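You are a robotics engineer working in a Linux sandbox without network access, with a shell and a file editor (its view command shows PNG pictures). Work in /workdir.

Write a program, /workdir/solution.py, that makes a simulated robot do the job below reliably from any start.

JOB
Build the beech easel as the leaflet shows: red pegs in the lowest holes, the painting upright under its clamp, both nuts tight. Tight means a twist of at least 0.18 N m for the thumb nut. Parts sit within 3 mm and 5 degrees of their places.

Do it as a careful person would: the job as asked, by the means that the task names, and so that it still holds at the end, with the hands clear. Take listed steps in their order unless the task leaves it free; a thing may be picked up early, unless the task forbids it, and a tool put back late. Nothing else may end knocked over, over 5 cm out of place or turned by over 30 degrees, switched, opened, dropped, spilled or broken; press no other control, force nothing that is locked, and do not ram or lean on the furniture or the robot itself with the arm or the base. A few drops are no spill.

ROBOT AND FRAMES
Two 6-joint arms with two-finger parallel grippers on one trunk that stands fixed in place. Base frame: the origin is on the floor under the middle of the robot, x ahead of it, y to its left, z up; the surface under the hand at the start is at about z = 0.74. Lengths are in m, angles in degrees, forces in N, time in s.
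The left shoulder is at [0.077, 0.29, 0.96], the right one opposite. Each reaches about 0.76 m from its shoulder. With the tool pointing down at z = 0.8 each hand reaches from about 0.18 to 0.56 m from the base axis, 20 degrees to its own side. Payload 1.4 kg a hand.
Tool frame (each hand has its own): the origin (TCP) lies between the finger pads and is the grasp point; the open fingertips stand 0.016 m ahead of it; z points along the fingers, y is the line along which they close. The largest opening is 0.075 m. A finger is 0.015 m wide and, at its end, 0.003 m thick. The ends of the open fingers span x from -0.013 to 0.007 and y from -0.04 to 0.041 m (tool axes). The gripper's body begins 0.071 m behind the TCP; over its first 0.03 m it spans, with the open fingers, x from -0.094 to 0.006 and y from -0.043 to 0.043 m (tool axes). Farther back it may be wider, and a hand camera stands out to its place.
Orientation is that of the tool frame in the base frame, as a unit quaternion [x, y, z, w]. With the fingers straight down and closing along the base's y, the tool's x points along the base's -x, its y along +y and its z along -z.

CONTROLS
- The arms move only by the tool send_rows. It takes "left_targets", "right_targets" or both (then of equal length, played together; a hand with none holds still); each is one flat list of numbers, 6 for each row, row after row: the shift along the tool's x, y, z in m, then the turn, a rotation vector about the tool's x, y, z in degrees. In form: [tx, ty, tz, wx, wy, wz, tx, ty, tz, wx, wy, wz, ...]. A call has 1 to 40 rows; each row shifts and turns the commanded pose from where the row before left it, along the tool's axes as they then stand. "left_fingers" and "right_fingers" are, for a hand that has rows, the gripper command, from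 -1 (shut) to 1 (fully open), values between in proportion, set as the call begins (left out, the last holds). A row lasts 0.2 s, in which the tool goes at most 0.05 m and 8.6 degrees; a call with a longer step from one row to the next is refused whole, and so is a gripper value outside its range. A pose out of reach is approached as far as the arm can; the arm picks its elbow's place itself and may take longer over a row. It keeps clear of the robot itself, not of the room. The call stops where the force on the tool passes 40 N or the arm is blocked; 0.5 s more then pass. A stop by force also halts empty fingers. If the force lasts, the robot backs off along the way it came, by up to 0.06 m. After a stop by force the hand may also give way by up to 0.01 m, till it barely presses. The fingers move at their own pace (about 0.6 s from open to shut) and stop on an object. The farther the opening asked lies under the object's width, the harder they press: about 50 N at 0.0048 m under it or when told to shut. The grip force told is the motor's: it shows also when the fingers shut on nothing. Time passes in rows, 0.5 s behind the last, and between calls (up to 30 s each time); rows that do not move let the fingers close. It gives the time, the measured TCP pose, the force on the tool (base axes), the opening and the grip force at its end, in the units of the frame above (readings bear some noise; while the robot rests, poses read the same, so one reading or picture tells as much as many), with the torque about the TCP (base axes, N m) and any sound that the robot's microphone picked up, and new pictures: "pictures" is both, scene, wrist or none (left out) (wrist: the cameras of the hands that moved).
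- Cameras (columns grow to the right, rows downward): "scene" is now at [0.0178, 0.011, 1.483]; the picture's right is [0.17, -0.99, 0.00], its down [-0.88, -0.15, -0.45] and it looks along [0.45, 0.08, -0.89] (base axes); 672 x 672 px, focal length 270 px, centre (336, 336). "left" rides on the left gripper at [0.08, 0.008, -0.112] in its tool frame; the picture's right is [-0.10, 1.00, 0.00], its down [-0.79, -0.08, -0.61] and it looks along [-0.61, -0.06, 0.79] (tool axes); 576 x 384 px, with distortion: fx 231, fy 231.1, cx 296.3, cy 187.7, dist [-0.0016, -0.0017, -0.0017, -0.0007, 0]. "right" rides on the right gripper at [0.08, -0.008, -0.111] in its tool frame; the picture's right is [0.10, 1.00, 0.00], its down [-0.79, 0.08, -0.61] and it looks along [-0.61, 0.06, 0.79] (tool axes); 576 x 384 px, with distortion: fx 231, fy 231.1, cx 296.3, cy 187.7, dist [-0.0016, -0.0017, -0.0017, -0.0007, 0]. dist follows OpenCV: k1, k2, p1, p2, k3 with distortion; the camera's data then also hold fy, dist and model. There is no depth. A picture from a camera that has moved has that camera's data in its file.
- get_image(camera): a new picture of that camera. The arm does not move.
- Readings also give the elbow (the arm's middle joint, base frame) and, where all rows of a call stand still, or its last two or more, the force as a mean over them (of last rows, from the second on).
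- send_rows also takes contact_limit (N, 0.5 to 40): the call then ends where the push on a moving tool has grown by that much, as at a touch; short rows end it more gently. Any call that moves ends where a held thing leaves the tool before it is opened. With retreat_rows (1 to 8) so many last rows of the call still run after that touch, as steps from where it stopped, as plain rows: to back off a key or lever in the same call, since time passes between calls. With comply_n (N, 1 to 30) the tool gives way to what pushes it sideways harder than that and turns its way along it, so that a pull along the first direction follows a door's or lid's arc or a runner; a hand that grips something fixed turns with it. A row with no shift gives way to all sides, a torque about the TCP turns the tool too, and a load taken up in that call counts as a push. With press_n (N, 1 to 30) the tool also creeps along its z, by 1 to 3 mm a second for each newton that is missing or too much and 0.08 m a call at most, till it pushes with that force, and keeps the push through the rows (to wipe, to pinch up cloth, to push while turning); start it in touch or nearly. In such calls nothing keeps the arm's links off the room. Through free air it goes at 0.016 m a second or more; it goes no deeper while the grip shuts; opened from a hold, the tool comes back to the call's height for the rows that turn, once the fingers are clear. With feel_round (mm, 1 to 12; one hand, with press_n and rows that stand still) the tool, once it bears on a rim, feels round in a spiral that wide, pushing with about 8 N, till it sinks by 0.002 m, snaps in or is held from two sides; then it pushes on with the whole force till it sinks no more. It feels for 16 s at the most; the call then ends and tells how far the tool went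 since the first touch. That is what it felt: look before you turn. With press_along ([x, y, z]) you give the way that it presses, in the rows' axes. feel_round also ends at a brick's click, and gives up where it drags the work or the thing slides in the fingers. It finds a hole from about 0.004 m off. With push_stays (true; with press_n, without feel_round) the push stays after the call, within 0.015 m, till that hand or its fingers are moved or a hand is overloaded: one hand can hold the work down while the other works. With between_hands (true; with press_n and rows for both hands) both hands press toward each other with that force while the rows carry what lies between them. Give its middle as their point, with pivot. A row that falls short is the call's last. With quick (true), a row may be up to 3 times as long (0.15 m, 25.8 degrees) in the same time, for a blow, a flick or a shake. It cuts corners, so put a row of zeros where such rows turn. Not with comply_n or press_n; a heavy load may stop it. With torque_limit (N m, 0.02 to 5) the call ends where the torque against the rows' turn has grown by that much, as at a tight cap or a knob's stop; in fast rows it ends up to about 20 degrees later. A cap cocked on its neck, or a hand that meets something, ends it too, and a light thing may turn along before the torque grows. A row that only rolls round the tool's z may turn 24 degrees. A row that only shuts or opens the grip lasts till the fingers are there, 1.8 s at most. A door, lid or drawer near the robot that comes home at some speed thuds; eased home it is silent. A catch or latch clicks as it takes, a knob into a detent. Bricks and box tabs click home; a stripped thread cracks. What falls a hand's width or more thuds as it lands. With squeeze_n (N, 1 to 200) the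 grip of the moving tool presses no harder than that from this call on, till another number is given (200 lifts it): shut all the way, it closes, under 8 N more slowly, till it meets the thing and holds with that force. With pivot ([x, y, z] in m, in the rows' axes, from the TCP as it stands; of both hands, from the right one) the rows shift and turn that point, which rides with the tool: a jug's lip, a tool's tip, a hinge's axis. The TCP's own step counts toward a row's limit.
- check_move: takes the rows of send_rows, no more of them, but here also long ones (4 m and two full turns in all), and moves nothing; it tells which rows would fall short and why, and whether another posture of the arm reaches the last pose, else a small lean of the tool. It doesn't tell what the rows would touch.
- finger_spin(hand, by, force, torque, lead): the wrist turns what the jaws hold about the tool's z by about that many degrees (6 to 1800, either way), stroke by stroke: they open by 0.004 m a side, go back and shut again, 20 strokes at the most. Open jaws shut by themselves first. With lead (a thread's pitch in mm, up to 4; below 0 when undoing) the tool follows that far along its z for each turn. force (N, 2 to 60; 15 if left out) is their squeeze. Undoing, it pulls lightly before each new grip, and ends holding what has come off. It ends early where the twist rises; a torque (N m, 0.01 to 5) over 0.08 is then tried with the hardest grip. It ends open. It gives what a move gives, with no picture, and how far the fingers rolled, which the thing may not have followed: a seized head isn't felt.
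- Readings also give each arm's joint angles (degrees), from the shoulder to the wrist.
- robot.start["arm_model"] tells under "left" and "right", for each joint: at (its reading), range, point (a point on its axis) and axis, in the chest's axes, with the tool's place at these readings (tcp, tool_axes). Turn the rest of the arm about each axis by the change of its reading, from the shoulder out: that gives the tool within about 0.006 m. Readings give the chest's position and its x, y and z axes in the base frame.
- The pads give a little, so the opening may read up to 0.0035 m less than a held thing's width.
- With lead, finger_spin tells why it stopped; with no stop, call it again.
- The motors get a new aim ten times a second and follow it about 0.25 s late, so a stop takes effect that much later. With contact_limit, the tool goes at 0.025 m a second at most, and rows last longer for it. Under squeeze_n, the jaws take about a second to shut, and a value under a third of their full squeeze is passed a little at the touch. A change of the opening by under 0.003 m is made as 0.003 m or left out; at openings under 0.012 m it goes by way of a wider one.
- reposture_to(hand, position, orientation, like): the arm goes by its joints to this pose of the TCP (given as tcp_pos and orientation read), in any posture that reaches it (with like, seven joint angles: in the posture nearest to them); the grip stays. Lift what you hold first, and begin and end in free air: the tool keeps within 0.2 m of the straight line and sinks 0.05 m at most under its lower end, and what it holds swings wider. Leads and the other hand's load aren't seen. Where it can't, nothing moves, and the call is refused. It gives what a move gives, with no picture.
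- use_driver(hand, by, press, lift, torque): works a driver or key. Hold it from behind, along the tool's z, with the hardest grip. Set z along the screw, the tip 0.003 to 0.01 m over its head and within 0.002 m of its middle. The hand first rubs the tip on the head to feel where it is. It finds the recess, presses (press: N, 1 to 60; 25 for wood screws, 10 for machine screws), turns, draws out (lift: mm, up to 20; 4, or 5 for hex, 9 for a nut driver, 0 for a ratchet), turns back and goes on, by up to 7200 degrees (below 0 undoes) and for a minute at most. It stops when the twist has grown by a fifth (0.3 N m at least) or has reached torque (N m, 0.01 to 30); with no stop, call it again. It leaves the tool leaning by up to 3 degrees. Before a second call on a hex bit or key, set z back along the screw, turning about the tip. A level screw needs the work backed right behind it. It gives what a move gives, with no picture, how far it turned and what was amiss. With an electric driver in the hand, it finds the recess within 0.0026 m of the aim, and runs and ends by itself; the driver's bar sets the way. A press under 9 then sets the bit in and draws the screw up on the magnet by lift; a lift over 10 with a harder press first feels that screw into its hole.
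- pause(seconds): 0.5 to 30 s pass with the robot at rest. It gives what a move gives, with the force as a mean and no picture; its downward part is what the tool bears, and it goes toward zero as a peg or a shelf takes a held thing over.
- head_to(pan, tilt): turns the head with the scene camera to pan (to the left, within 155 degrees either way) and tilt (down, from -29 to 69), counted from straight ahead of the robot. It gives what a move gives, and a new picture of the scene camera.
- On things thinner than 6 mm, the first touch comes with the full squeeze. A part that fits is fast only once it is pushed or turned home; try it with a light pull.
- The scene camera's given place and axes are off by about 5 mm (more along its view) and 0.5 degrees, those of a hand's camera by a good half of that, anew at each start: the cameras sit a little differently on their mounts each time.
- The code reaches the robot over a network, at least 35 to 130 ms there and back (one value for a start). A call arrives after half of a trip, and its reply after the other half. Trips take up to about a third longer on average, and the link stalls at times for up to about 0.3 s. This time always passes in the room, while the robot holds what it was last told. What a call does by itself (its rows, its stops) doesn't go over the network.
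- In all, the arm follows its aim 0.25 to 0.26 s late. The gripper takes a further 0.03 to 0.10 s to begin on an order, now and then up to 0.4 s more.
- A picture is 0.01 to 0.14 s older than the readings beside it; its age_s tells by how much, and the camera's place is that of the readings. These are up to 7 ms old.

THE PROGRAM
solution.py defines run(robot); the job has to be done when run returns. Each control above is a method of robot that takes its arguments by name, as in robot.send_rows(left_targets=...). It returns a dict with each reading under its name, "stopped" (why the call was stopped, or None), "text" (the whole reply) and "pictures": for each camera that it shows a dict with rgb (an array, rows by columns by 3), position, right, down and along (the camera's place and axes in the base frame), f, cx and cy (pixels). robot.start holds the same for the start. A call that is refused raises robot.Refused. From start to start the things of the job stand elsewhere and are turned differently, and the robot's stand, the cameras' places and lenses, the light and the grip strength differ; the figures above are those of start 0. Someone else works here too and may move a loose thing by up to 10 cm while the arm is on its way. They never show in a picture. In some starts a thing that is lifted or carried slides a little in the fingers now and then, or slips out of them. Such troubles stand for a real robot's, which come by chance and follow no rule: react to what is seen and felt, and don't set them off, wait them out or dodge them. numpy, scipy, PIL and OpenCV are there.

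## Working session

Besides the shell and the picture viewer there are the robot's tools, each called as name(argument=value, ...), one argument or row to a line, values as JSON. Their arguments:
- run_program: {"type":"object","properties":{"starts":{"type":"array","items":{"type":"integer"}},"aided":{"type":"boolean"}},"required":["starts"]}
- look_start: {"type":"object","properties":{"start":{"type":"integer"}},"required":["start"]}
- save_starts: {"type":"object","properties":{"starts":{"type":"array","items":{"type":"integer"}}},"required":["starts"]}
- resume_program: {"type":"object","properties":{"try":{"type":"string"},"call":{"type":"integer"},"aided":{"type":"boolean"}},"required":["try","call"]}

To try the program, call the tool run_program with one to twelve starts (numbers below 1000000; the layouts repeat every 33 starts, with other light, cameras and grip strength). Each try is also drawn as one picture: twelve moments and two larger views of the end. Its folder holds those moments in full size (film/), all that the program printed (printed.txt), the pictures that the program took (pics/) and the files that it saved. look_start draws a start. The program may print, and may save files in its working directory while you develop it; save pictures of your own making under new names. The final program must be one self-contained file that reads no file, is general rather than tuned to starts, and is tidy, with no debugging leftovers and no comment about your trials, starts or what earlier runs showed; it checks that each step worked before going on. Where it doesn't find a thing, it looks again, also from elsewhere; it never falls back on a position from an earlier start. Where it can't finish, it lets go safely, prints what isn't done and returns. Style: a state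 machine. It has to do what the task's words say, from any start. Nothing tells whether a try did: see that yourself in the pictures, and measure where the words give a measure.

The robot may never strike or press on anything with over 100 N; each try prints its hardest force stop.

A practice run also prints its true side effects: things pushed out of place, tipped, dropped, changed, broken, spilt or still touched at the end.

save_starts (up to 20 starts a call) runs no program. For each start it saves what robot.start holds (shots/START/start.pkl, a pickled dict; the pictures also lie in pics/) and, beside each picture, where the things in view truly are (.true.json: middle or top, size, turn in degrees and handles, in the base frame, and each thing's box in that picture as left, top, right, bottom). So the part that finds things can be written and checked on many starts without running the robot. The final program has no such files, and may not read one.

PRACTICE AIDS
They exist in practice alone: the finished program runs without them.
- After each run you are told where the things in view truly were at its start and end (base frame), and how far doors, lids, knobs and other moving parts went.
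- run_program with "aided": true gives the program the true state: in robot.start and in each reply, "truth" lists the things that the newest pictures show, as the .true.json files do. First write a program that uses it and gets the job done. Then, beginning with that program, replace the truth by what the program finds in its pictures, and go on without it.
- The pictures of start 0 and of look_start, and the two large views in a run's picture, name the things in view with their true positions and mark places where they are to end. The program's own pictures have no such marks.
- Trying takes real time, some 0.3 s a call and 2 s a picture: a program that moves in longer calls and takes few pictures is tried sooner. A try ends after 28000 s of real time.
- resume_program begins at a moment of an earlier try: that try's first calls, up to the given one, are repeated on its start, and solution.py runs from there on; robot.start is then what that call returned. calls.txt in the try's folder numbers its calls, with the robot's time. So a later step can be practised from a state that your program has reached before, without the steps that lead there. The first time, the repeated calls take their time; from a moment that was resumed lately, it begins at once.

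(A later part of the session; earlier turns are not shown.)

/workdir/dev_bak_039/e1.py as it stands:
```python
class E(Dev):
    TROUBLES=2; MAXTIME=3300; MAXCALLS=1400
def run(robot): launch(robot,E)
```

```bash
cd /workdir/dev; cat finder.py; cat harness.py; cat e1.py; cat mk.py
```

```text
# ---------------------------------------------------------------- finding things on the table
# A surface's looks are its red, green and blue as shares of the table's, on top faces and on sides.

LOOKS_OF = {'table': [(1, 1, 1), (1, 1, 1)], 'unknown': [(1.5, 0.9, 0.65), (1.5, 1.1, 1.0)],
            'beech': [(2.05, 1.05, 0.63), (1.1, 0.58, 0.35)], 'walnut': [(1.3, 0.62, 0.47), (0.6, 0.31, 0.25)],
            'red': [(1.7, 0.52, 0.42), (1.3, 0.42, 0.34)], 'black': [(0.58, 0.42, 0.41), (0.3, 0.26, 0.26)],
            'hole': [(0.6, 0.3, 0.15), (0.6, 0.3, 0.15)], 'brass': [(1.4, 0.7, 0.28), (1.2, 0.6, 0.25)],
            'steel': [(1.15, 0.89, 0.88), (0.68, 0.68, 0.68)], 'canvas': [(2.3, 1.66, 1.52), (1.65, 1.24, 1.12)],
            'meadow': [(0.9, 0.8, 0.45), (0.7, 0.62, 0.36)], 'trees': [(1.8, 1.45, 1.35), (1.4, 1.13, 1.05)],
            'sky': [(2.3, 1.75, 1.7), (1.8, 1.38, 1.33)]}
MARGIN = 14
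TO_TINT = np.float32([[0.25, 0.5, 0.25], [1.0, 0, -1.0], [1.2, -2.4, 1.2]]).T
TINTS = (np.float32([LOOKS_OF[name] for name in SURFACES]) - 1) @ TO_TINT


def ways_up(kind):
    """The axes that may point up when a part lies on the table, the usual one first."""
    size = kind.shape.hi - kind.shape.lo
    axes = [tuple(np.eye(3)[k] * s + 0.0) for k in (2, 0, 1) for s in (1, -1) if size[k] < (0.03 if kind.name == 'cup' else 0.105) or k == 0 and kind.round]
    kept = [upward_axis(kind.rest)]
    for up in axes:
        if (np.abs(kind.spins[:, :3, :3] @ up - np.array(kept)[:, None]).max(-1) > 0.01).all():
            kept.append(up)
    return kept


@functools.cache
def probes_of(name, up):
    """Points on the top faces of a lying part, their surfaces, and points on the table around it."""
    kind, T = KINDS[name], resting(KINDS[name], up)
    line = np.arange(-kind.shape.radius - 0.008, kind.shape.radius + 0.008, MM)
    floor = np.stack(np.broadcast_arrays(line[:, None], line, TABLE_Z), -1)
    eye = np.array([0, 0, 20.0])
    distance, _, surface, owner = cast([(kind.shape, T)], eye, unit(floor.reshape(-1, 3) - eye))
    inside = (owner == 0).reshape(floor.shape[:2]).astype(np.uint8)
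    within, beyond = [cv2.distanceTransform(mask, cv2.DIST_L2, 5).ravel() for mask in (inside, 1 - inside)]
    random = np.random.default_rng(0)
    top, around = [random.permutation(np.nonzero(mask)[0])[:count]
                   for mask, count in ((within > 2, 64), (np.abs(beyond - 5) < 1, 40))]
    points = floor.reshape(-1, 3).copy()
    points[top, 2] = eye[2] - distance[top]
    return points[top], surface[top], points[around]


def distance_to(mask):
    return cv2.distanceTransform(np.uint8(mask == 0), cv2.DIST_L2, 5) * CELL


def hull_of(mask):
    filled = np.zeros(mask.shape, np.uint8)
    return (cv2.fillConvexPoly(filled, cv2.convexHull(cv2.findNonZero(np.uint8(mask))), 1) if mask.any() else filled) > 0


class TopView:
    """A picture laid flat on the table's plane; what known things hide is left out."""

    def __init__(self, picture, camera, things, balls, table):
        self.eye = eye = camera[:3, 3]
        self.rays = unit(MAP - eye)
        seen = apply(inv(camera), MAP)
        pixels = picture.project(seen)
        self.in_view = picture.inside(pixels) & (seen[..., 2] > 0.3 * norm(seen))
        hidden = np.zeros(MAP.shape[:2], np.uint8)
        for shape, T in things:
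            window, _, _, covered = self.render(shape, T)
            hidden[window] |= covered
        for ball in balls[balls[:, 2] < eye[2] - 0.1]:
            radius = (ball[3] + 0.02) * (eye[2] - TABLE_Z) / (eye[2] - ball[2]) / CELL
            cv2.circle(hidden, tuple(int(v) for v in self.cells(ball[:3])[::-1]), int(radius), 1, -1)
        self.visible = self.in_view & (cv2.dilate(hidden, np.ones((3, 3))) == 0)
        rgb = picture.sample(pixels) + picture.dark
        hue = np.log(rgb[..., :1] / rgb[..., 1:]).sum(-1)
        known = self.visible & (table > 0.01)
        usual = np.percentile(hue[known], 35) if known.any() else 0.0
        self.bare = self.visible & (np.abs(hue - usual) < 0.25)
        weighted = cv2.resize(np.dstack([rgb, np.ones_like(hue)]) * self.bare[..., None], None, None, 0.125, 0.125, cv2.INTER_AREA)
        weighted = cv2.resize(cv2.GaussianBlur(weighted, (0, 0), 3) + 0.01 * weighted.mean((0, 1)) + 1e-9, hue.shape[::-1])
        self.tint = cv2.GaussianBlur((rgb * weighted[..., 3:] / weighted[..., :3] - 1) @ TO_TINT, (0, 0), 0.8)
        self.visible &= (distance_to(hull_of(distance_to(~self.bare) > 0.015)) < 0.015) | (table > 0.01)
        self.padded = np.pad(np.dstack([self.tint, np.ones_like(hue)]) * self.visible[..., None], [(MARGIN, MARGIN)] * 2 + [(0, 0)])
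        self.focal, self.likeness = picture.f[0], {}
        self.near_table = self.visible & (distance_to(distance_to(self.bare) > 0.1) > 0.1)

    def cells(self, points):
        """Where points appear on the map."""
        scale = (self.eye[2] - TABLE_Z) / np.maximum(self.eye[2] - points[..., 2:], 0.01)
        return (self.eye[:2] + (points[..., :2] - self.eye[:2]) * scale - MAP[0, 0, :2]) / CELL

    def render(self, shape, T):
        """The window of the map around a thing, and in it: its surfaces, its sides, and its outline filled."""
        cells = self.cells(apply(T, corners(np.c_[shape.lo, shape.hi].ravel())))
        low, high = [np.clip(v, 0, MAP.shape[:2]).astype(int) for v in (cells.min(0) - 4, cells.max(0) + 5)]
        window = slice(low[0], high[0]), slice(low[1], high[1])
        rays = self.rays[window]
        _, normal, surface, owner = cast([(shape, T)], self.eye, rays.reshape(-1, 3))
        return window, *[a.reshape(rays.shape[:2]) for a in (surface, normal[:, 2] < 0.7, owner == 0)]

    def like(self, surface):
        """How much each cell looks like the top of a surface; where it is hidden, nothing speaks for or against."""
        if surface not in self.likeness:
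            least = [0.3, 0.1, 0.1] if TINTS[surface, 0].any() else [0.5, 0.25, 0.25]
            width = np.maximum(0.4 * norm(TINTS[surface, 0]), np.float32(least))
            like = np.exp(-0.5 * np.square((self.tint - TINTS[surface, 0]) / width).sum(-1))
            self.likeness[surface] = np.where(self.visible, like, np.float32(0.35))
        return self.likeness[surface]

    def score(self, probes, places, count=None):
        """A quick rating of places (x, y, turn in rad) by the first so many probes."""
        def lookup(surface, points):
            cos, sin = np.cos(places[:, 2:]), np.sin(places[:, 2:])
            x, y, z = np.float32(points.T)
            scale = np.float32((self.eye[2] - TABLE_Z) / (self.eye[2] - z) / CELL)
            eye, origin = np.float32(self.eye), np.float32((self.eye - MAP[0, 0]) / CELL)
            return cv2.remap(self.like(surface), (places[:, 1:2] - eye[1] + sin * x + cos * y) * scale + origin[1],
                             (places[:, :1] - eye[0] + cos * x - sin * y) * scale + origin[0], cv2.INTER_LINEAR)

        top, surfaces, around = [p[:count] for p in probes]
        raised = around + UP * (probes[0][:, 2].max() - TABLE_Z)
        inside = sum(lookup(s, top[surfaces == s]).sum(1) for s in np.unique(surfaces)) / len(top)
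        return inside * (0.4 + 0.6 * np.maximum(*[lookup(SURFACE_ID['table'], p) for p in (around, raised)]).mean(1))

    def proposals(self, kind, up):
        """The likeliest poses of a part that lies with some axis up."""
        probes = top, surfaces, _ = probes_of(kind.name, up)
        surface, size = np.bincount(surfaces).argmax(), norm(top[:, :2]).max()
        turns = np.zeros(1) if kind.round and up[2] else steps(0, 2 * math.pi, 0.005 / size)[1:]
        cells = MAP[::2, ::2][((self.like(surface) > 0.3) & self.near_table)[::2, ::2]]
        random = np.random.default_rng(0)
        cells, places = random.permutation(cells)[:4000], []
        for anchor in top[surfaces == surface][:2]:
            spot = self.eye + (cells - self.eye) * (self.eye[2] - anchor[2]) / (self.eye[2] - TABLE_Z)
            middle = spot[:, None, :2] - apply(rz(np.degrees(turns)), anchor)[:, :2]
            places.append(np.dstack([middle, np.broadcast_to(turns, middle.shape[:2])]).reshape(-1, 3))
        places = np.float32(np.vstack(places))
        for count, kept in ((6, 20000), (None, 3000)) if len(places) else ():
            scores = np.concatenate([self.score(probes, some, count) for some in np.array_split(places, len(places) // 20000 + 1)])
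            places = places[np.argsort(-scores)[:kept]]
        poses = []
        while len(places) and len(poses) < 20:
            best = places[0]
            places = places[(norm(places[:, :2] - best[:2]) > max(0.6 * size, 0.02)) | (np.abs(np.cos(places[:, 2] - best[2])) < 0.8)]
            for width in (0.003, 0.0015, 0.0007):
                tried = np.float32(np.vstack([best, best + random.normal(0, width, (80, 3)) * [1, 1, (len(turns) > 1) / size]]))
                best = tried[self.score(probes, tried).argmax()]
            for turn in (0, 180)[:len(turns)]:
                poses.append(self.centred(kind, shift(*best[:2]) @ rz(math.degrees(best[2]) + turn) @ resting(kind, up)))
        return poses

    def paint(self, kind, T):
        """The window around a part, its outline filled, and the tints that it should give there."""
        window, surface, side, covered = self.render(kind.shape, T)
        tints = TINTS[surface, side.astype(int)] * covered[..., None]
        blur = math.hypot(0.8, 0.5 * norm(T[:3, 3] - self.eye) / self.focal / CELL)
        return window, covered, cv2.GaussianBlur(tints, (0, 0), blur) if covered.any() else tints

    def centred(self, kind, T):
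        """The pose shifted on the table to where the part explains most."""
        window, covered, wanted = self.paint(kind, T)
        if not covered.any():
            return T
        wide = tuple(slice(w.start, w.stop + 2 * MARGIN) for w in window)
        gain = cv2.matchTemplate(self.padded[wide], np.dstack([2 * wanted, -0.7 * np.square(wanted).sum(-1)]), cv2.TM_CCORR)
        gain = cv2.resize(gain, None, None, 5, 5, cv2.INTER_CUBIC)
        move = ((np.array(np.unravel_index(gain.argmax(), gain.shape)) - 2) / 5 - MARGIN) * CELL
        return shift(*move * (self.eye[2] - T[2, 3] - 0.01) / (self.eye[2] - TABLE_Z)) @ T

    def rate(self, kind, T):
        """How much of the picture a part at a pose explains, that as a share of its due, and its share in sight."""
        window, covered, wanted = self.paint(kind, T)
        visible = self.visible[window]
        if (covered & visible).sum() < 10:
            return 0.0, 0.0, 0.0
        near = visible & (cv2.dilate(np.uint8(covered), np.ones((3, 3))) > 0)
        weight = [0.35 if kind.shape.surface == 'steel' else 1, 1, 1]
        tint, wanted = self.tint[window][near] * weight, wanted[near] * weight
        rest = np.square(tint - wanted).sum()
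        return np.square(tint).sum() - rest, 1 - rest / np.square(wanted).sum(), visible[covered].mean()

    def cover(self, kind, T):
        window, _, _, covered = self.render(kind.shape, T)
        mask = np.zeros(MAP.shape[:2], bool)
        mask[window] = covered
        return mask


class Finder:
    """Finds the parts, the table's free top and the other things on it."""
    LIKELY = {'beech': 0.84, 'walnut': 0.8, 'red': 0.7, 'black': 0.86, 'canvas': 0.7, 'steel': 0.5}

    def __init__(self, world):
        self.world = world

    def view(self, picture, camera, without=()):
        world = self.world
        things = [(shape, T) for shape, T, frame in world.scenery()[1:] if frame not in without] + [(PLATE, SAME)]
        balls = [whole_arm(hand, world.tools[hand].angles()) for hand in HANDS if hand != camera]
        return TopView(picture, world.cameras[camera].pose(), things, np.vstack(balls), world.table)

    def check(self, picture, camera, parts, strict=False):
        """Counts as lost those of some loose parts whose places are in sight and do not show them."""
        view = self.view(picture, camera, parts)
        for part in parts:
            gain, quality, in_sight = view.rate(part.kind, part.pose())
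            if in_sight > 0.5 and unit(view.eye - part.middle())[2] > 0.55:
                part.found = gain > 0 and quality > self.LIKELY[part.kind.shape.surface] - (0.05 if strict else 0.35)
                turned = about(part.middle(), rz(180)) @ part.pose()
                if strict and gap(turned, part.pose() @ part.kind.spins)[1].min() > 10:
                    part.found &= view.rate(part.kind, view.centred(part.kind, turned))[0] < 1.02 * gain

    def lost(self):
        return [part for part in self.world.parts if not part.found]

    def find(self, picture, camera):
        """Gives the lost parts the places that explain the picture best; tells whether any was found."""
        lost, view, options = self.lost(), self.view(picture, camera), []
        for kind in dict.fromkeys(part.kind for part in lost):
            upset = any(part.upset for part in lost if part.kind is kind)
            for k, up in enumerate(ways_up(kind)[:None if upset else 1]):
                for T in view.proposals(kind, up):
                    gain, quality, in_sight = view.rate(kind, T)
                    if quality > self.LIKELY[kind.shape.surface] and in_sight > 0.55 and self.possible(kind, T):
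                        options.append((gain * quality ** 4 * (1 - 0.05 * (k > 0)), quality, kind, T))
        taken = np.zeros(MAP.shape[:2], bool)
        for _, quality, kind, T in sorted(options, key=lambda option: -option[0]):
            part, cover = next(part for part in lost if part.kind is kind), view.cover(kind, T)
            if taken[cover].mean() < 0.3 and not part.found:
                taken |= cover
                part.lay(T, on_table(2.5, 0 if kind.round and abs(T[2, 2]) > 0.9 else 0.15 / kind.shape.radius))
                part.quality = quality
        return taken.any()

    def possible(self, kind, T):
        """Whether a part can lie at a pose: not far off, and not within the other things on the table."""
        middle = apply(T, kind.shape.middle)
        return middle[0] < 0.78 and self.world.furniture.clearance(np.r_[middle, 0][None, None])[0] > 0

    def map_table(self, picture):
        """Takes the table's bare top as free room, and what else stands on it as obstacles."""
        world = self.world
        view = self.view(picture, 'scene', world.parts)
        free = view.bare.copy()
        for part in world.parts:
            if part.found:
                free |= cv2.dilate(view.cover(part.kind, part.pose()).astype(np.uint8), np.ones((5, 5))) > 0
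        free = cv2.morphologyEx(free.astype(np.uint8), cv2.MORPH_OPEN, np.ones((3, 3)))
        labels = cv2.connectedComponents(free)[1]
        free = (labels == np.bincount(labels[world.table > 0], minlength=2)[1:].argmax() + 1).astype(np.uint8)
        free = cv2.morphologyEx(free, cv2.MORPH_CLOSE, np.ones((7, 7)))
        world.table = distance_to(free == 0) - distance_to(free)
        others = cv2.morphologyEx(((free == 0) & hull_of(free) & view.visible).astype(np.uint8), cv2.MORPH_OPEN, np.ones((9, 9)))
        if self.lost():
            _, labels, sizes, _ = cv2.connectedComponentsWithStats(others)
            others &= sizes[labels, cv2.CC_STAT_AREA] > 0.02 / CELL ** 2
        world.furniture = Obstacles()
        for column in range(0, MAP.shape[1], 20):
            rows = np.nonzero(others[:, column:column + 20].any(1))[0]
            if len(rows):
                self.add_obstacle(view, free[:, column:column + 20].all(1), rows[0], column)

    def add_obstacle(self, view, free, row, column):
        """A stepped block from where a thing stands, as high as the strip of the table that it hides allows."""
        (near, right, _), behind = MAP[row, column], np.nonzero(free[row:])[0]
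        depth = behind[0] * CELL if len(behind) else 0.4
        height = min((view.eye[2] - TABLE_Z) * depth / (near + depth - view.eye[0]), 0.28)
        boxes = [[(near + k * 0.035, near + min(depth, 0.25)), (right, right + 20 * CELL), (0, min(0.095 * (k + 1), height))]
                 for k in range(math.ceil(height / 0.095))]
        self.world.furniture.add(shift(z=TABLE_Z), np.array(boxes))

import pickle,copyreg,os,time,zlib,traceback,base64,io
np.set_printoptions(precision=2,suppress=True,linewidth=200)
def _kind(n): return KINDS[n]
class _P(pickle.Pickler):
    def persistent_id(s,o):
        if isinstance(o,Kind): return ('k',o.name)
        if isinstance(o,Proxy): return ('r',)
        if isinstance(o,dict) and 'pictures' in o: return ('n',None)
        if isinstance(o,type) and globals().get(o.__name__) is o: return ('c',o.__name__)
        if type(o).__name__=='method': return ('m',o.__name__)
    def reducer_override(s,o):
        t=type(o)
        if globals().get(t.__name__) is t and not isinstance(o,type) and t.__module__==Kind.__module__ and hasattr(o,'__dict__'):
            return object.__new__,(t,),o.__dict__
        return NotImplemented
class _U(pickle.Unpickler):
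    robot=None
    def persistent_load(s,p):
        return KINDS[p[1]] if p[0]=='k' else s.robot if p[0]=='r' else globals().get(p[1],Dev) if p[0]=='c' else p[1]
def freeze(b):
    f=io.BytesIO(); _P(f).dump(b); return zlib.compress(f.getvalue(),1)
def thaw(data,robot=None):
    u=_U(io.BytesIO(zlib.decompress(data))); u.robot=robot; b=u.load()
    if isinstance(getattr(b,'state',None),str): b.state=getattr(b,b.state,b.state)
    return b
def pack(p):
    p=dict(p); p['rgb']=cv2.imencode('.png',np.ascontiguousarray(p['rgb'][:,:,:3]))[1]; return p
def unpack(p):
    p=dict(p); p['rgb']=cv2.imdecode(p['rgb'],1); return p
class Proxy:
    def __init__(s,robot,n=0): s.r,s.n,s.start,s.Refused,s.log,s.last,s.truth=robot,n,robot.start,robot.Refused,[],robot.start,robot.start.get('truth')
    def __getattr__(s,name):
        def f(**kw):
            s.n+=1
            try: r=getattr(s.r,name)(**kw)
            except s.Refused as e:
                print('  REFUSED',name,e); raise
            if 'time_s' in r and 'left_wrist_force' in r: s.last=r
            if r.get('truth'): s.truth=r['truth']
            s.log.append((s.n,name,kw,{k:v for k,v in r.items() if k!='pictures'}))
            x=extra(r)
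            if x: print('  #%d'%s.n,x)
            return r
        return f
def extra(r):
    return ' | '.join(l for l in r['text'].split('\n') if l and not l.startswith(('stops so far','time_s','left_','right_','left joints','right joints','chest','head pan','picture','truth','taken')))[:600]
def vec(t): return '%s mm %s deg'%((t[:3]*1000).round(1),np.degrees(t[3:]).round(1))
def truth_errors(w,truth):
    out=[]
    for p in w.parts:
        c=[t for t in truth if NAME.get(t['name'])==p.kind.name]
        if p.found and c:
            t=min(c,key=lambda t:norm(p.middle()-t['centre'])); d=(p.middle()-t['centre'])*1000
            out.append((p,d,t))
    return out
class Dev(Builder):
    STOP=None; TROUBLES=99; MAXCALLS=900; MAXTIME=1200
    def run(self):
        R=self.arms.robot; n0,t0=R.n,time.time(); self.marks={}; LOOKS.clear(); marks={}
        try:
            while self.state:
                m=self.move
                print('#%d %.0fs %s %s'%(R.n,R.last['time_s'],self.state.__name__,'' if m is None or self.state.__name__=='choose' else '%s %s seat %s'%(m.part.kind.name,m.hand,m.seat)))
                marks[R.n,self.state.__name__]=freeze(self)
                if self.STOP and self.STOP(): break
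                if R.n-n0>self.MAXCALLS or time.time()-t0>self.MAXTIME or len(marks)>900: print('CAP'); break
                self.step()
                if self.troubles>self.TROUBLES: break
        except Exception: traceback.print_exc(file=__import__('sys').stdout)
        try: self.verdict()
        except Exception: traceback.print_exc(file=__import__('sys').stdout)
        pickle.dump(dict(marks=marks,log=R.log,looks=LOOKS),open('log.pkl','wb'))
    def look(self,reply,camera,*a,**k):
        R=self.arms.robot
        if KEEP: LOOKS.append((R.n,camera,freeze(self),pack(reply['pictures'][camera]),reply.get('truth')))
        pic=super().look(reply,camera,*a,**k); m=self.move; s=LAST[0]
        e=''
        if m and reply.get('truth'):
            E={p:d for p,d,t in truth_errors(self.world,reply['truth'])}; w=self.world
            if m.part in E and w.sill in E and w.sill.seat is not None and m.part is not w.sill: e='err %s sill %s'%(((E[m.part]-E[w.sill])@w.sill.pose()[:3,:3]).round(1),E[w.sill].round(0))
        print('  %s#%d'%('look' if not m or camera==m.hand else 'eye2',R.n),' '.join('%s:%.2f'%(p.kind.name[:4],v) for p,v in s.items() if v<0.4 or m and p is m.part),e)
        return pic
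    def tell(self,r,late):
        h=self.move.hand; t=r[h+'_wrist_torque'][2]
        if not late or t>0.12: print('   turn #%d h=%.1f turned %.0f late %d T %.2f F %s'%(self.arms.robot.n,self.height(),self.move.turned,late,t,r[h+'_wrist_force']))
    def verdict(self):
        R=self.arms.robot; T=R.get_image(camera='scene').get('truth')
        if not T: return
        S=[t for t in T if t['name']=='easel sill']
        if not S or self.world.sill.seat is None: return
        yaw=S[0]['yaw']; yaw+=180*(math.cos(math.radians(yaw-heading(self.world.sill.pose()[:3,0])))<0)
        E=at(np.array(S[0]['centre'])*[1,1,0]+UP*TABLE_Z)@rz(yaw); out=[]
        for t in T:
            k=KINDS.get(NAME.get(t['name']))
            if k is None or k.name=='sill': continue
            d=min((apply(inv(E),t['centre'])-apply(s,k.shape.middle) for s in k.seats),key=norm)*1000
            if norm(d)<40: out.append('%s %s%s'%(k.name[:4],','.join('%.0f'%v for v in d).replace('-0','0'),' t%d'%t['tilt'] if 1<t.get('tilt',0)<40 else ''))
        print('VERDICT',' | '.join(out))
    def note(self,easel,corner,step):
        m=self.move; R=self.arms.robot; t=np.degrees(Rotation.from_matrix((inv(easel)@m.part.pose()@inv(m.target))[:3,:3]).as_rotvec())
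        f=lambda v:' '.join('%.1f'%x for x in v).replace('.0','')
        print('   #%d r%d'%(R.n,m.tried[-1]),(f(step.offset)+' / '+f(step.tilt)) if step else 'SEEN h=%.1f'%self.height(),' at',f(self.offset(easel,corner)),'/',f(t),' F',' '.join('%.0f'%x for x in easel[:3,:3].T@R.last[m.hand+'_wrist_force']))
_settle=Arms.settle
def settle(self,hand,pose,tolerance,point=None,*a,**k):
    t=self.world.tools[hand]; p=pose[:3,3] if point is None else point; out=[]; f=self.follow
    def err(): return (tolerance@twist(SAME,inv(at(p))@pose@inv(t.pose())@at(p)))
    out.append(err()); n=self.robot.n
    def g(*a,**kk): r=f(*a,**kk); out.append(err()); return r
    self.follow=g
    try: r=_settle(self,hand,pose,tolerance,point,*a,**k)
    finally: del self.follow
    if point is None: print('  settle',' '.join('%.1f'%norm(e) for e in out),out[-1].round(1))
    return r
Arms.settle=settle
LOOKS=[]; KEEP=True
_wl=World.look
def wlook(self,picture,camera):
    s=_wl(self,picture,camera); LAST[:]=[s]; return s
World.look=wlook; LAST=[{}]
_find=Finder.find
def find(self,picture,camera):
    lost=self.lost(); r=_find(self,picture,camera)
    print('  find',camera,' '.join('%s%s'%(p.kind.name[:4],':%.2f%s'%(p.quality,'' if len(lost)>6 else '@%s up%s'%(p.middle()[:2],np.array(upward_axis(p.pose()),int))) if p.found else ':LOST') for p in lost))
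    return r
Finder.find=find
RESUME=None
def launch(robot,cls):
    if RESUME:
        n,data=RESUME; b=thaw(base64.b64decode(data),Proxy(robot,n)); b.__class__=cls; b.state=getattr(b,b.state.__name__)
        b.troubles=0; b.__dict__.setdefault('route',[])
        if not hasattr(b,'finder'):
            b.finder=Finder(b.world); b.world.table=np.minimum(np.minimum(MAP[...,0]-0.245,0.7-MAP[...,0]),0.56-np.abs(MAP[...,1]))
        for k,v in getattr(cls,'NEW',{}).items(): b.__dict__.setdefault(k,v)
    else: b=cls(Proxy(robot))
    b.run()
class E(Dev):
    TROUBLES=5; MAXTIME=3600; MAXCALLS=1600
def run(robot): launch(robot,E)
"""mk.py EXP [run call state]: builds solution.py from the modules, the harness and an experiment file."""
import sys,pickle,base64
MODS='head kin shapes parts eye belief space world finder grasps routes planner arms builder'.split()
import os
src=''.join(open(f'/workdir/dev/{m}.py').read() for m in MODS if os.path.exists(f'/workdir/dev/{m}.py'))
if sys.argv[1]!='final':
    src+=open('/workdir/dev/dbg.py').read()+open('/workdir/dev/harness.py').read()+open(f'/workdir/dev/{sys.argv[1]}.py').read()
    if len(sys.argv)>2:
        marks=pickle.load(open(f'/workdir/runs/{sys.argv[2]}/log.pkl','rb'))['marks']
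        keys=[k for k in marks if k[0]==int(sys.argv[3]) and (len(sys.argv)<5 or k[1]==sys.argv[4])]
        print(keys[0]); src+='\nRESUME=(%d,%r)\n'%(keys[0][0],base64.b64encode(marks[keys[0]]))
open('/workdir/solution.py','w').write(src)
```

```bash
cd /workdir/dev; cat eye.py belief.py; cat show.sh; cat sm.py
```

```text
# ---------------------------------------------------------------- pictures

LUMA = np.float32([0.3, 0.55, 0.15])


class Picture:
    """One camera picture with its lens."""

    def __init__(self, data):
        self.rgb = np.ascontiguousarray(data['rgb'][:, :, :3]).astype(np.float32)
        self.height, self.width = self.rgb.shape[:2]
        self.f = np.array([data['f'], data.get('fy', data['f'])])
        self.centre = np.array([data['cx'], data['cy']]) - 0.5
        self.dist = np.array(data.get('dist', np.zeros(5)), float)
        axes = Rotation.from_matrix(np.c_[data['right'], data['down'], data['along']]).as_matrix()
        self.read_pose = at(data['position'], axes)
        self.dark = 0.06 * float(self.rgb.mean()) + 2.0

    def project(self, points):
        """Pixels of points given in the camera's frame."""
        p = points[..., :2] / np.maximum(points[..., 2:], 1e-3)
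        x, y = p[..., 0], p[..., 1]
        r2 = np.minimum(x * x + y * y, 4.0)
        k1, k2, p1, p2, k3 = self.dist
        radial = 1 + r2 * (k1 + r2 * (k2 + r2 * k3))
        return np.stack([x * radial + 2 * p1 * x * y + p2 * (r2 + 2 * x * x),
                         y * radial + 2 * p2 * x * y + p1 * (r2 + 2 * y * y)], -1) * self.f + self.centre

    def inside(self, pixels, border=3):
        return ((pixels >= border) & (pixels <= [self.width - 1 - border, self.height - 1 - border])).all(-1)

    def sample(self, pixels, image=None):
        if not pixels.size:
            return np.zeros(pixels.shape[:-1] + (3,), np.float32)
        pixels = pixels.astype(np.float32)
        return cv2.remap(self.rgb if image is None else image, pixels[..., 0], pixels[..., 1], cv2.INTER_LINEAR,
                         borderMode=cv2.BORDER_REPLICATE)

    def tones(self, rgb):
        """Warmth (red against blue) and brightness, both as logarithms."""
        rgb = np.maximum(rgb, 0) + self.dark
        return np.log(rgb[..., 0] / rgb[..., 2]), np.log(rgb @ LUMA)


def cast(things, eye, rays):
    """First meeting of rays with things (shape, pose): distance, normal, surface and the thing's number."""
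    n = len(rays)
    distance, normal = np.full(n, np.inf), np.tile(UP, (n, 1))
    surface, owner = np.zeros(n, int), np.full(n, -1)
    for k, (shape, T) in enumerate(things):
        origin, local = T[:3, :3].T @ (eye - T[:3, 3]), rays @ T[:3, :3]
        with np.errstate(divide='ignore', invalid='ignore'):
            a, b = (shape.lo - 1e-5 - origin) / local, (shape.hi + 1e-5 - origin) / local
        enter, leave = np.minimum(a, b).max(1), np.maximum(a, b).min(1)
        near = np.nonzero((enter <= leave) & (leave > 0) & (enter < distance))[0]
        if len(near):
            d, nrm, s = shape.cast(origin, local[near])
            first = d < distance[near]
            hit = near[first]
            distance[hit], normal[hit], surface[hit], owner[hit] = d[first], nrm[first] @ T[:3, :3].T, s[first], k
    return distance, normal, surface, owner


class Edges:
    """The edge points of some things that a picture should show, and the steps in colour found across each."""

    def __init__(self, picture, camera, things, wanted, spacing=4.0):
        self.picture, self.camera = picture, camera
        eye, f = camera[:3, 3], picture.f[0]
        rows = [np.zeros((0, 11))]
        for k in wanted:
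            shape, T = things[k]
            if not shape.lines and not shape.circles:
                continue
            local_eye = apply(inv(T), eye)
            away = max(np.linalg.norm(local_eye - np.clip(local_eye, shape.lo, shape.hi)), 0.06)
            p, t, e = shape.outline(local_eye, spacing * away / f)
            rows.append(np.c_[apply(T, p), t @ T[:3, :3].T, p, e + 1000 * k, np.full(len(p), k)])
        rows = np.vstack(rows)
        seen = apply(inv(camera), rows[:, :3])
        rows = rows[(seen[:, 2] > 0.02) & picture.inside(picture.project(seen), 4)]
        ray = rows[:, :3] - eye
        away = np.linalg.norm(ray, axis=1)
        across = np.cross(ray, rows[:, 3:6]) / away[:, None]
        broad = np.linalg.norm(across, axis=1)
        across = unit(across)
        depth = ray @ camera[:3, 2]
        aside = across * (1.5 * depth / f)[:, None]
        met = cast(things, eye, unit(np.vstack([ray, ray - aside, ray + aside])))
        distance, normal, surface, owner = [m.reshape(3, len(rows), *m.shape[1:]) for m in met]
        front = (owner[1:] != rows[:, 10]) & (distance[1:] < away - 0.004)
        warmth, light = WARMTH[surface[1:]], BRIGHTNESS[surface[1:]] + 0.5 * (normal[1:, :, 2] - 1)
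        alike = (surface[1] == surface[2]) & ((normal[1] * normal[2]).sum(1) > 0.93)
        keep = ((distance[0] > away - 0.0006) & (broad > 0.25) & ~front.any(0) & ~alike
                & (owner[1:] == rows[:, 10]).any(0))
        rows, self.warmth, self.light = rows[keep], warmth[:, keep], light[:, keep]
        self.point, self.local = rows[:, :3], rows[:, 6:9]
        with np.errstate(invalid='ignore'):
            bold = (np.abs(np.diff(self.warmth, axis=0)) > 0.7) | (np.abs(np.diff(self.light, axis=0)) > 0.7)
        self.plain = np.where(bold[0], 1.0, 0.35)
        self.edge, self.thing = rows[:, 9].astype(int), rows[:, 10].astype(int)
        self.pixel = self.pixels(self.point)
        along = unit(self.pixels(self.point + 1e-4 * rows[:, 3:6]) - self.pixel)
        self.normal = along[:, ::-1] * [1, -1]
        self.gain = np.stack([((self.pixels(self.point + 1e-5 * e) - self.pixel) * self.normal).sum(1) / 1e-5
                              for e in np.eye(3)], 1)
        side = np.sign((self.gain * across[keep]).sum(1))[:, None]
        self.normal, self.gain = self.normal * side, self.gain * side

    def pixels(self, points):
        return self.picture.project(apply(inv(self.camera), points))

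    def search(self, reach):
        """Scores the colour steps within reach pixels of each point against the step expected there."""
        t = np.arange(-2 * int(reach) - 6, 2 * int(reach) + 7) / 2.0
        line = self.pixel[:, None] + t[:, None] * self.normal[:, None]
        along = (self.normal[:, ::-1] * [1, -1])[:, None]
        rgb = sum(self.picture.sample(line + s * along) for s in (-1.2, 0.0, 1.2)) / 3
        slope = (rgb[:, 6:-4] - rgb[:, 4:-6]) + 0.7 * (rgb[:, 7:-3] - rgb[:, 3:-7])
        slope = np.linalg.norm(slope + 0.7 * slope.mean(-1, keepdims=True), axis=-1)
        a, b, c = slope[:, :-2], slope[:, 1:-1], slope[:, 2:]
        peak = (b > a) & (b >= c) & self.picture.inside(line[:, 6:-6], 2)
        place = t[6:-6] + 0.25 * (a - c) / np.minimum(a - 2 * b + c, -1e-6)
        before = self.picture.tones((rgb[:, 1:-11] + rgb[:, 2:-10] + rgb[:, 3:-9]) / 3)
        after = self.picture.tones((rgb[:, 9:-3] + rgb[:, 10:-2] + rgb[:, 11:-1]) / 3)
        warmer, brighter = after[0] - before[0], after[1] - before[1]
        want_warmer, want_brighter = [(v[1] - v[0])[:, None] for v in (self.warmth, self.light)]
        with np.errstate(invalid='ignore', divide='ignore'):
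            by_colour = np.clip(warmer / want_warmer * 2.2 - 0.2, 0, 1)
            by_light = np.where(np.abs(want_brighter) > 0.22, np.clip(brighter * np.sign(want_brighter) / 0.2 - 0.2, 0, 1),
                                0.6 * np.clip(np.hypot(brighter, 0.5 * warmer) / 0.2 - 0.3, 0, 1))
            score = np.where(np.abs(want_warmer) > 0.7, by_colour, by_light)
            for tone, want in zip((before[0], after[0]), self.warmth):
                score = score * np.nan_to_num(np.clip((0.95 - np.abs(tone - want[:, None])) / 0.35, 0, 1), nan=1.0)
        strongest = maximum_filter1d(b, 9, axis=1)
        score = np.where(peak, score * np.clip(2.5 * b / (strongest + 1e-6) - 1.25, 0, 1), 0.0)
        best = np.argsort(-score, axis=1)[:, :min(8, 2 + int(reach) // 3)]
        self.score, self.place = np.take_along_axis(score, best, 1), np.take_along_axis(place, best, 1)
        self.place = np.where(self.score > 0, self.place, 0.0)
        return self

    def match(self, moved, width):
        """For points moved by so many pixels: where their edges lie, and how sure that is (0 to 1)."""
        like = self.score * np.exp(-0.5 * ((self.place - moved[:, None]) / width) ** 2)
        sharp = like ** 3
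        sure = like.max(1)
        return (sharp * self.place).sum(1) / (sharp.sum(1) + 1e-30), sure


# ---------------------------------------------------------------- what is known, and how well
# One Kalman filter holds the errors of the joint readings, the cameras' mounts and the parts' poses.

def spread(shift_mm, turn_degrees):
    return np.r_[np.ones(3) * shift_mm * MM, np.radians(np.ones(3) * turn_degrees)]


def on_table(shift_mm, turn_degrees):
    return spread((shift_mm, shift_mm, 0.05), (0.05, 0.05, turn_degrees))


class Belief:
    def __init__(self):
        self.mean, self.covariance = np.zeros(0), np.zeros((0, 0))

    def grow(self, n):
        self.mean, self.covariance = np.pad(self.mean, (0, n)), np.pad(self.covariance, (0, n))
        return np.arange(len(self.mean) - n, len(self.mean))

    def fade(self, slots, keep, noise):
        """Keeps a share of what is known of some numbers and adds noise to them."""
        scale = np.ones(len(self.mean))
        scale[slots] = keep
        self.mean = self.mean * scale
        self.covariance = self.covariance * np.outer(scale, scale)
        self.covariance[slots, slots] += np.square(noise)

    def root(self):
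        values, vectors = np.linalg.eigh(self.covariance)
        return vectors * np.sqrt(np.maximum(values, 0))


class Frame:
    """A pose within a parent frame (or in the base frame), uncertain by a twist about a pivot."""

    def __init__(self, belief):
        self.belief, self.slots = belief, belief.grow(6)
        self.parent, self.nominal, self.pivot, self.spread = None, SAME, np.zeros(3), np.zeros(6)

    def fix(self, parent, nominal, doubt, pivot=None):
        self.parent, self.nominal, self.spread = parent, nominal, doubt
        self.pivot = nominal[:3, 3] if pivot is None else pivot
        self.belief.fade(self.slots, 0, doubt)
        return self

    def stir(self, doubt):
        self.belief.fade(self.slots, 1, doubt)

    def local(self):
        return about(self.pivot, twisted(self.belief.mean[self.slots])) @ self.nominal

    def pose(self):
        return self.parent.pose() @ self.local() if self.parent else self.local()

    def jacobian(self):
        """How each number of the state moves this frame, as twists about the base's origin."""
        J = self.parent.jacobian() if self.parent else np.zeros((6, len(self.belief.mean)))
        T = self.parent.pose() if self.parent else SAME
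        axes, pivot = T[:3, :3], apply(T, self.pivot + self.belief.mean[self.slots[:3]])
        J[:, self.slots] = np.block([[axes, np.cross(pivot, axes.T).T], [np.zeros((3, 3)), axes]])
        return J


class Tool:
    """A hand's true frame: its joint readings are off by a steady part and by one that changes as it moves."""
    STEADY = np.radians([1.7, 1.8, 1.8, 1.8, 1.8, 1.8])
    CHANGING = np.radians([0.25, 0.25, 0.3, 0.35, 0.35, 0.4])

    def __init__(self, belief, hand, readings):
        self.belief, self.hand, self.readings = belief, hand, readings
        self.steady, self.changing = belief.grow(6), belief.grow(6)
        belief.fade(self.steady, 0, self.STEADY)
        belief.fade(self.changing, 0, self.CHANGING)

    def moved(self, readings):
        keep = math.exp(-max(norm(readings - self.readings) - 0.1, 0) / 25)
        self.belief.fade(self.changing, keep, self.CHANGING * math.sqrt(1 - keep * keep))
        self.readings = readings

    def play(self):
        return 0.6 * self.STEADY

    def stir(self, doubt):
        self.belief.fade(self.steady, 1, doubt)

    def offset(self):
        return np.degrees(self.belief.mean[self.steady] + self.belief.mean[self.changing])

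    def angles(self):
        return self.readings + self.offset()

    def pose(self):
        return fk(self.hand, self.angles())

    def jacobian(self):
        J = np.zeros((6, len(self.belief.mean)))
        J[:, self.steady] = J[:, self.changing] = joint_twists(self.hand, self.angles())
        return J


class Fit:
    """Moves the state so that the edges of some things fall on the edges in a picture.

    The scenery is a function that gives all things as (shape, pose, frame); the chosen frames are fitted.
    """

    def __init__(self, picture, camera, scenery, chosen):
        self.picture, self.camera, self.scenery, self.chosen = picture, camera, scenery, chosen
        self.belief = belief = camera.belief
        prior, root = belief.mean, belief.root()
        self.step, self.information, doubt = np.zeros(len(prior)), np.eye(len(prior)), None
        for _ in range(6):
            edges, rows = self.edges(7.0 if doubt is None or doubt > 3 else 4.0)
            if len(rows) < 5:
                break
            rows = rows @ root
            now = float(np.percentile(norm(rows), 85))
            doubt = now if doubt is None else min(now, doubt)
            moved = self.improve(edges, rows, doubt, doubt / now)
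            belief.mean = prior + root @ self.step
            if doubt < 1.0 and moved < 0.6:
                break
            doubt = max(doubt / 3, min(moved / 4, doubt * 0.9))
        self.mean, self.covariance = belief.mean, root @ np.linalg.solve(self.information, root.T)
        self.seen, self.support = self.judge()
        belief.mean = prior

    def edges(self, spacing):
        things = self.scenery()
        wanted = [k for k, thing in enumerate(things) if thing[2] in self.chosen]
        edges = Edges(self.picture, self.camera.pose(), [thing[:2] for thing in things], wanted, spacing)
        self.owners = [thing[2] for thing in things]
        rows, own = np.zeros((len(edges.point), len(self.belief.mean))), self.camera.jacobian()
        for k in np.unique(edges.thing):
            its = edges.thing == k
            gain = edges.gain[its]
            rows[its] = np.c_[gain, np.cross(edges.point[its], gain)] @ (things[k][2].jacobian() - own)
        return edges, rows

    def improve(self, edges, rows, doubt, share):
        """One round: a sampled search where the doubt (pixels) is large, then weighted least squares."""
        reach, width = int(np.clip(3 * doubt + 3, 4, 48)), float(np.clip(doubt / 3, 0.9, 5.0))
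        edges.search(reach)
        change = self.sample(edges, rows, reach, width, share) if doubt > 1.5 else np.zeros(len(self.step))
        _, edge, count = np.unique(edges.edge, return_inverse=True, return_counts=True)
        bias = 0.15 ** 2 + (0.12 * MM * norm(edges.gain)) ** 2
        for width in (width * 1.3, width, width, width):
            found, sure = edges.match(rows @ change, width)
            weight = sure / ((0.45 * width) ** 2 + count[edge] * (bias + (0.25 * (width - 0.9)) ** 2))
            self.information = np.eye(len(change)) + (rows.T * weight) @ rows
            change = np.linalg.solve(self.information, (rows.T * weight) @ found - self.step)
        self.step = self.step + change
        return float(np.percentile(np.abs(rows @ change), 90))

    def sample(self, edges, rows, reach, width, share):
        values, vectors = np.linalg.eigh(rows.T @ rows / len(rows))
        modes = vectors[:, -int(np.clip((np.sqrt(np.abs(values)) * share > 0.25 * width).sum(), 1, 6)):]
        moves = (rows @ modes)[::len(rows) // 500 + 1].astype(np.float32)
        grid = np.arange(-2 * reach, 2 * reach + 1) / 2
        like = (edges.score[..., None] * np.exp(-0.5 * ((edges.place[..., None] - grid) / width) ** 2)).max(1)
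        like = like[::len(rows) // 500 + 1]
        random = np.random.default_rng(0)
        mean, covariance = np.zeros(modes.shape[1]), np.eye(modes.shape[1]) * share ** 2 * 1.3
        for _ in range(4):
            tried = np.vstack([mean, random.multivariate_normal(mean, covariance, 700)]).astype(np.float32)
            index = np.clip(np.rint(2 * tried @ moves.T).astype(int) + 2 * reach, 0, 4 * reach)
            score = like[np.arange(len(like)), index].mean(1) - 0.004 * ((tried + self.step @ modes) ** 2).sum(1)
            best = tried[np.argsort(-score)[:20]]
            mean, covariance = best[0], np.atleast_2d(np.cov(best.T)) * 1.2 + 1e-9 * np.eye(len(mean))
        return modes @ mean

    def judge(self):
        """For each chosen frame: how many edge points should show, and what share of them does."""
        edges, _ = self.edges(4.0)
        sure = edges.search(3).match(np.zeros(len(edges.point)), 1.0)[1]
        seen, support = {}, {}
        for frame in self.chosen:
            its = np.isin(edges.thing, [k for k, owner in enumerate(self.owners) if owner is frame])
            seen[frame] = float(edges.plain[its].sum())
            support[frame] = float(sure[its] @ edges.plain[its] / (seen[frame] + 1e-9))
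        self.final = edges
        return seen, support

    def total(self):
        return sum(self.support[frame] * self.seen[frame] for frame in self.chosen)

    def surprise(self):
        return float(self.step @ self.step)

    def accept(self):
        self.belief.mean, self.belief.covariance = self.mean, self.covariance

#!/bin/bash
# show.sh RUN FROM [N]
awk -v n=$2 '{ if (!f && match($0,/^#[0-9]+/) && substr($0,2,RLENGTH-1)+0>=n) f=1 } f' /workdir/runs/$1/printed.txt | grep -v -E "^#.*(choose|take|release|approach|align|insert| seat .* seat)" | sed -e 's/ pain:0\.[0-9]*//' | cut -c1-170 | head -${3:-100}
"""sm.py RUN...: one entry per move."""
import sys,re
for r in sys.argv[1:]:
    out=[]; cur=None
    for l in open(f'/workdir/runs/{r}/printed.txt'):
        m=re.match(r'#(\d+) (\d+)s (\w+) ?(.*)',l)
        if m:
            n,t,st,rest=m.groups()
            if st=='approach':
                k=rest.split(); out.append('\n#%s %ss %s %s%s'%(n,t,k[0][:5],k[-3][0],'' if k[-1]=='None' else ' >'+k[-1]))
            elif st in('search','recover','survey','withdraw','inspect','settle_site') or st not in 'choose take lay release offer look_on align insert slide seat screw regrip tight check'.split(): out.append(' [%s#%s]'%(st,n))
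            elif st in('insert','slide','seat','screw'): out.append({'insert':' i','slide':'.','seat':'S','screw':'~'}[st])
        elif re.match(r'Trouble|VERDICT|Trace|\w+Error|CAP|Not done|Done',l) or 'heard' in l: out.append(' {'+l.strip()[:400 if l.startswith('VERD') else 90]+'}')
        elif l.startswith('  find') and len(l)<150: out.append(' ('+l.strip()[5:]+')')
    lines=''.join(out).split('\n'); s=''
    for i,l in enumerate(lines[:70]): s+=('\n' if '>' in lines[i-1] or len(lines[i-1])>40 else ' | ')+l
    print('==',r,s)
```

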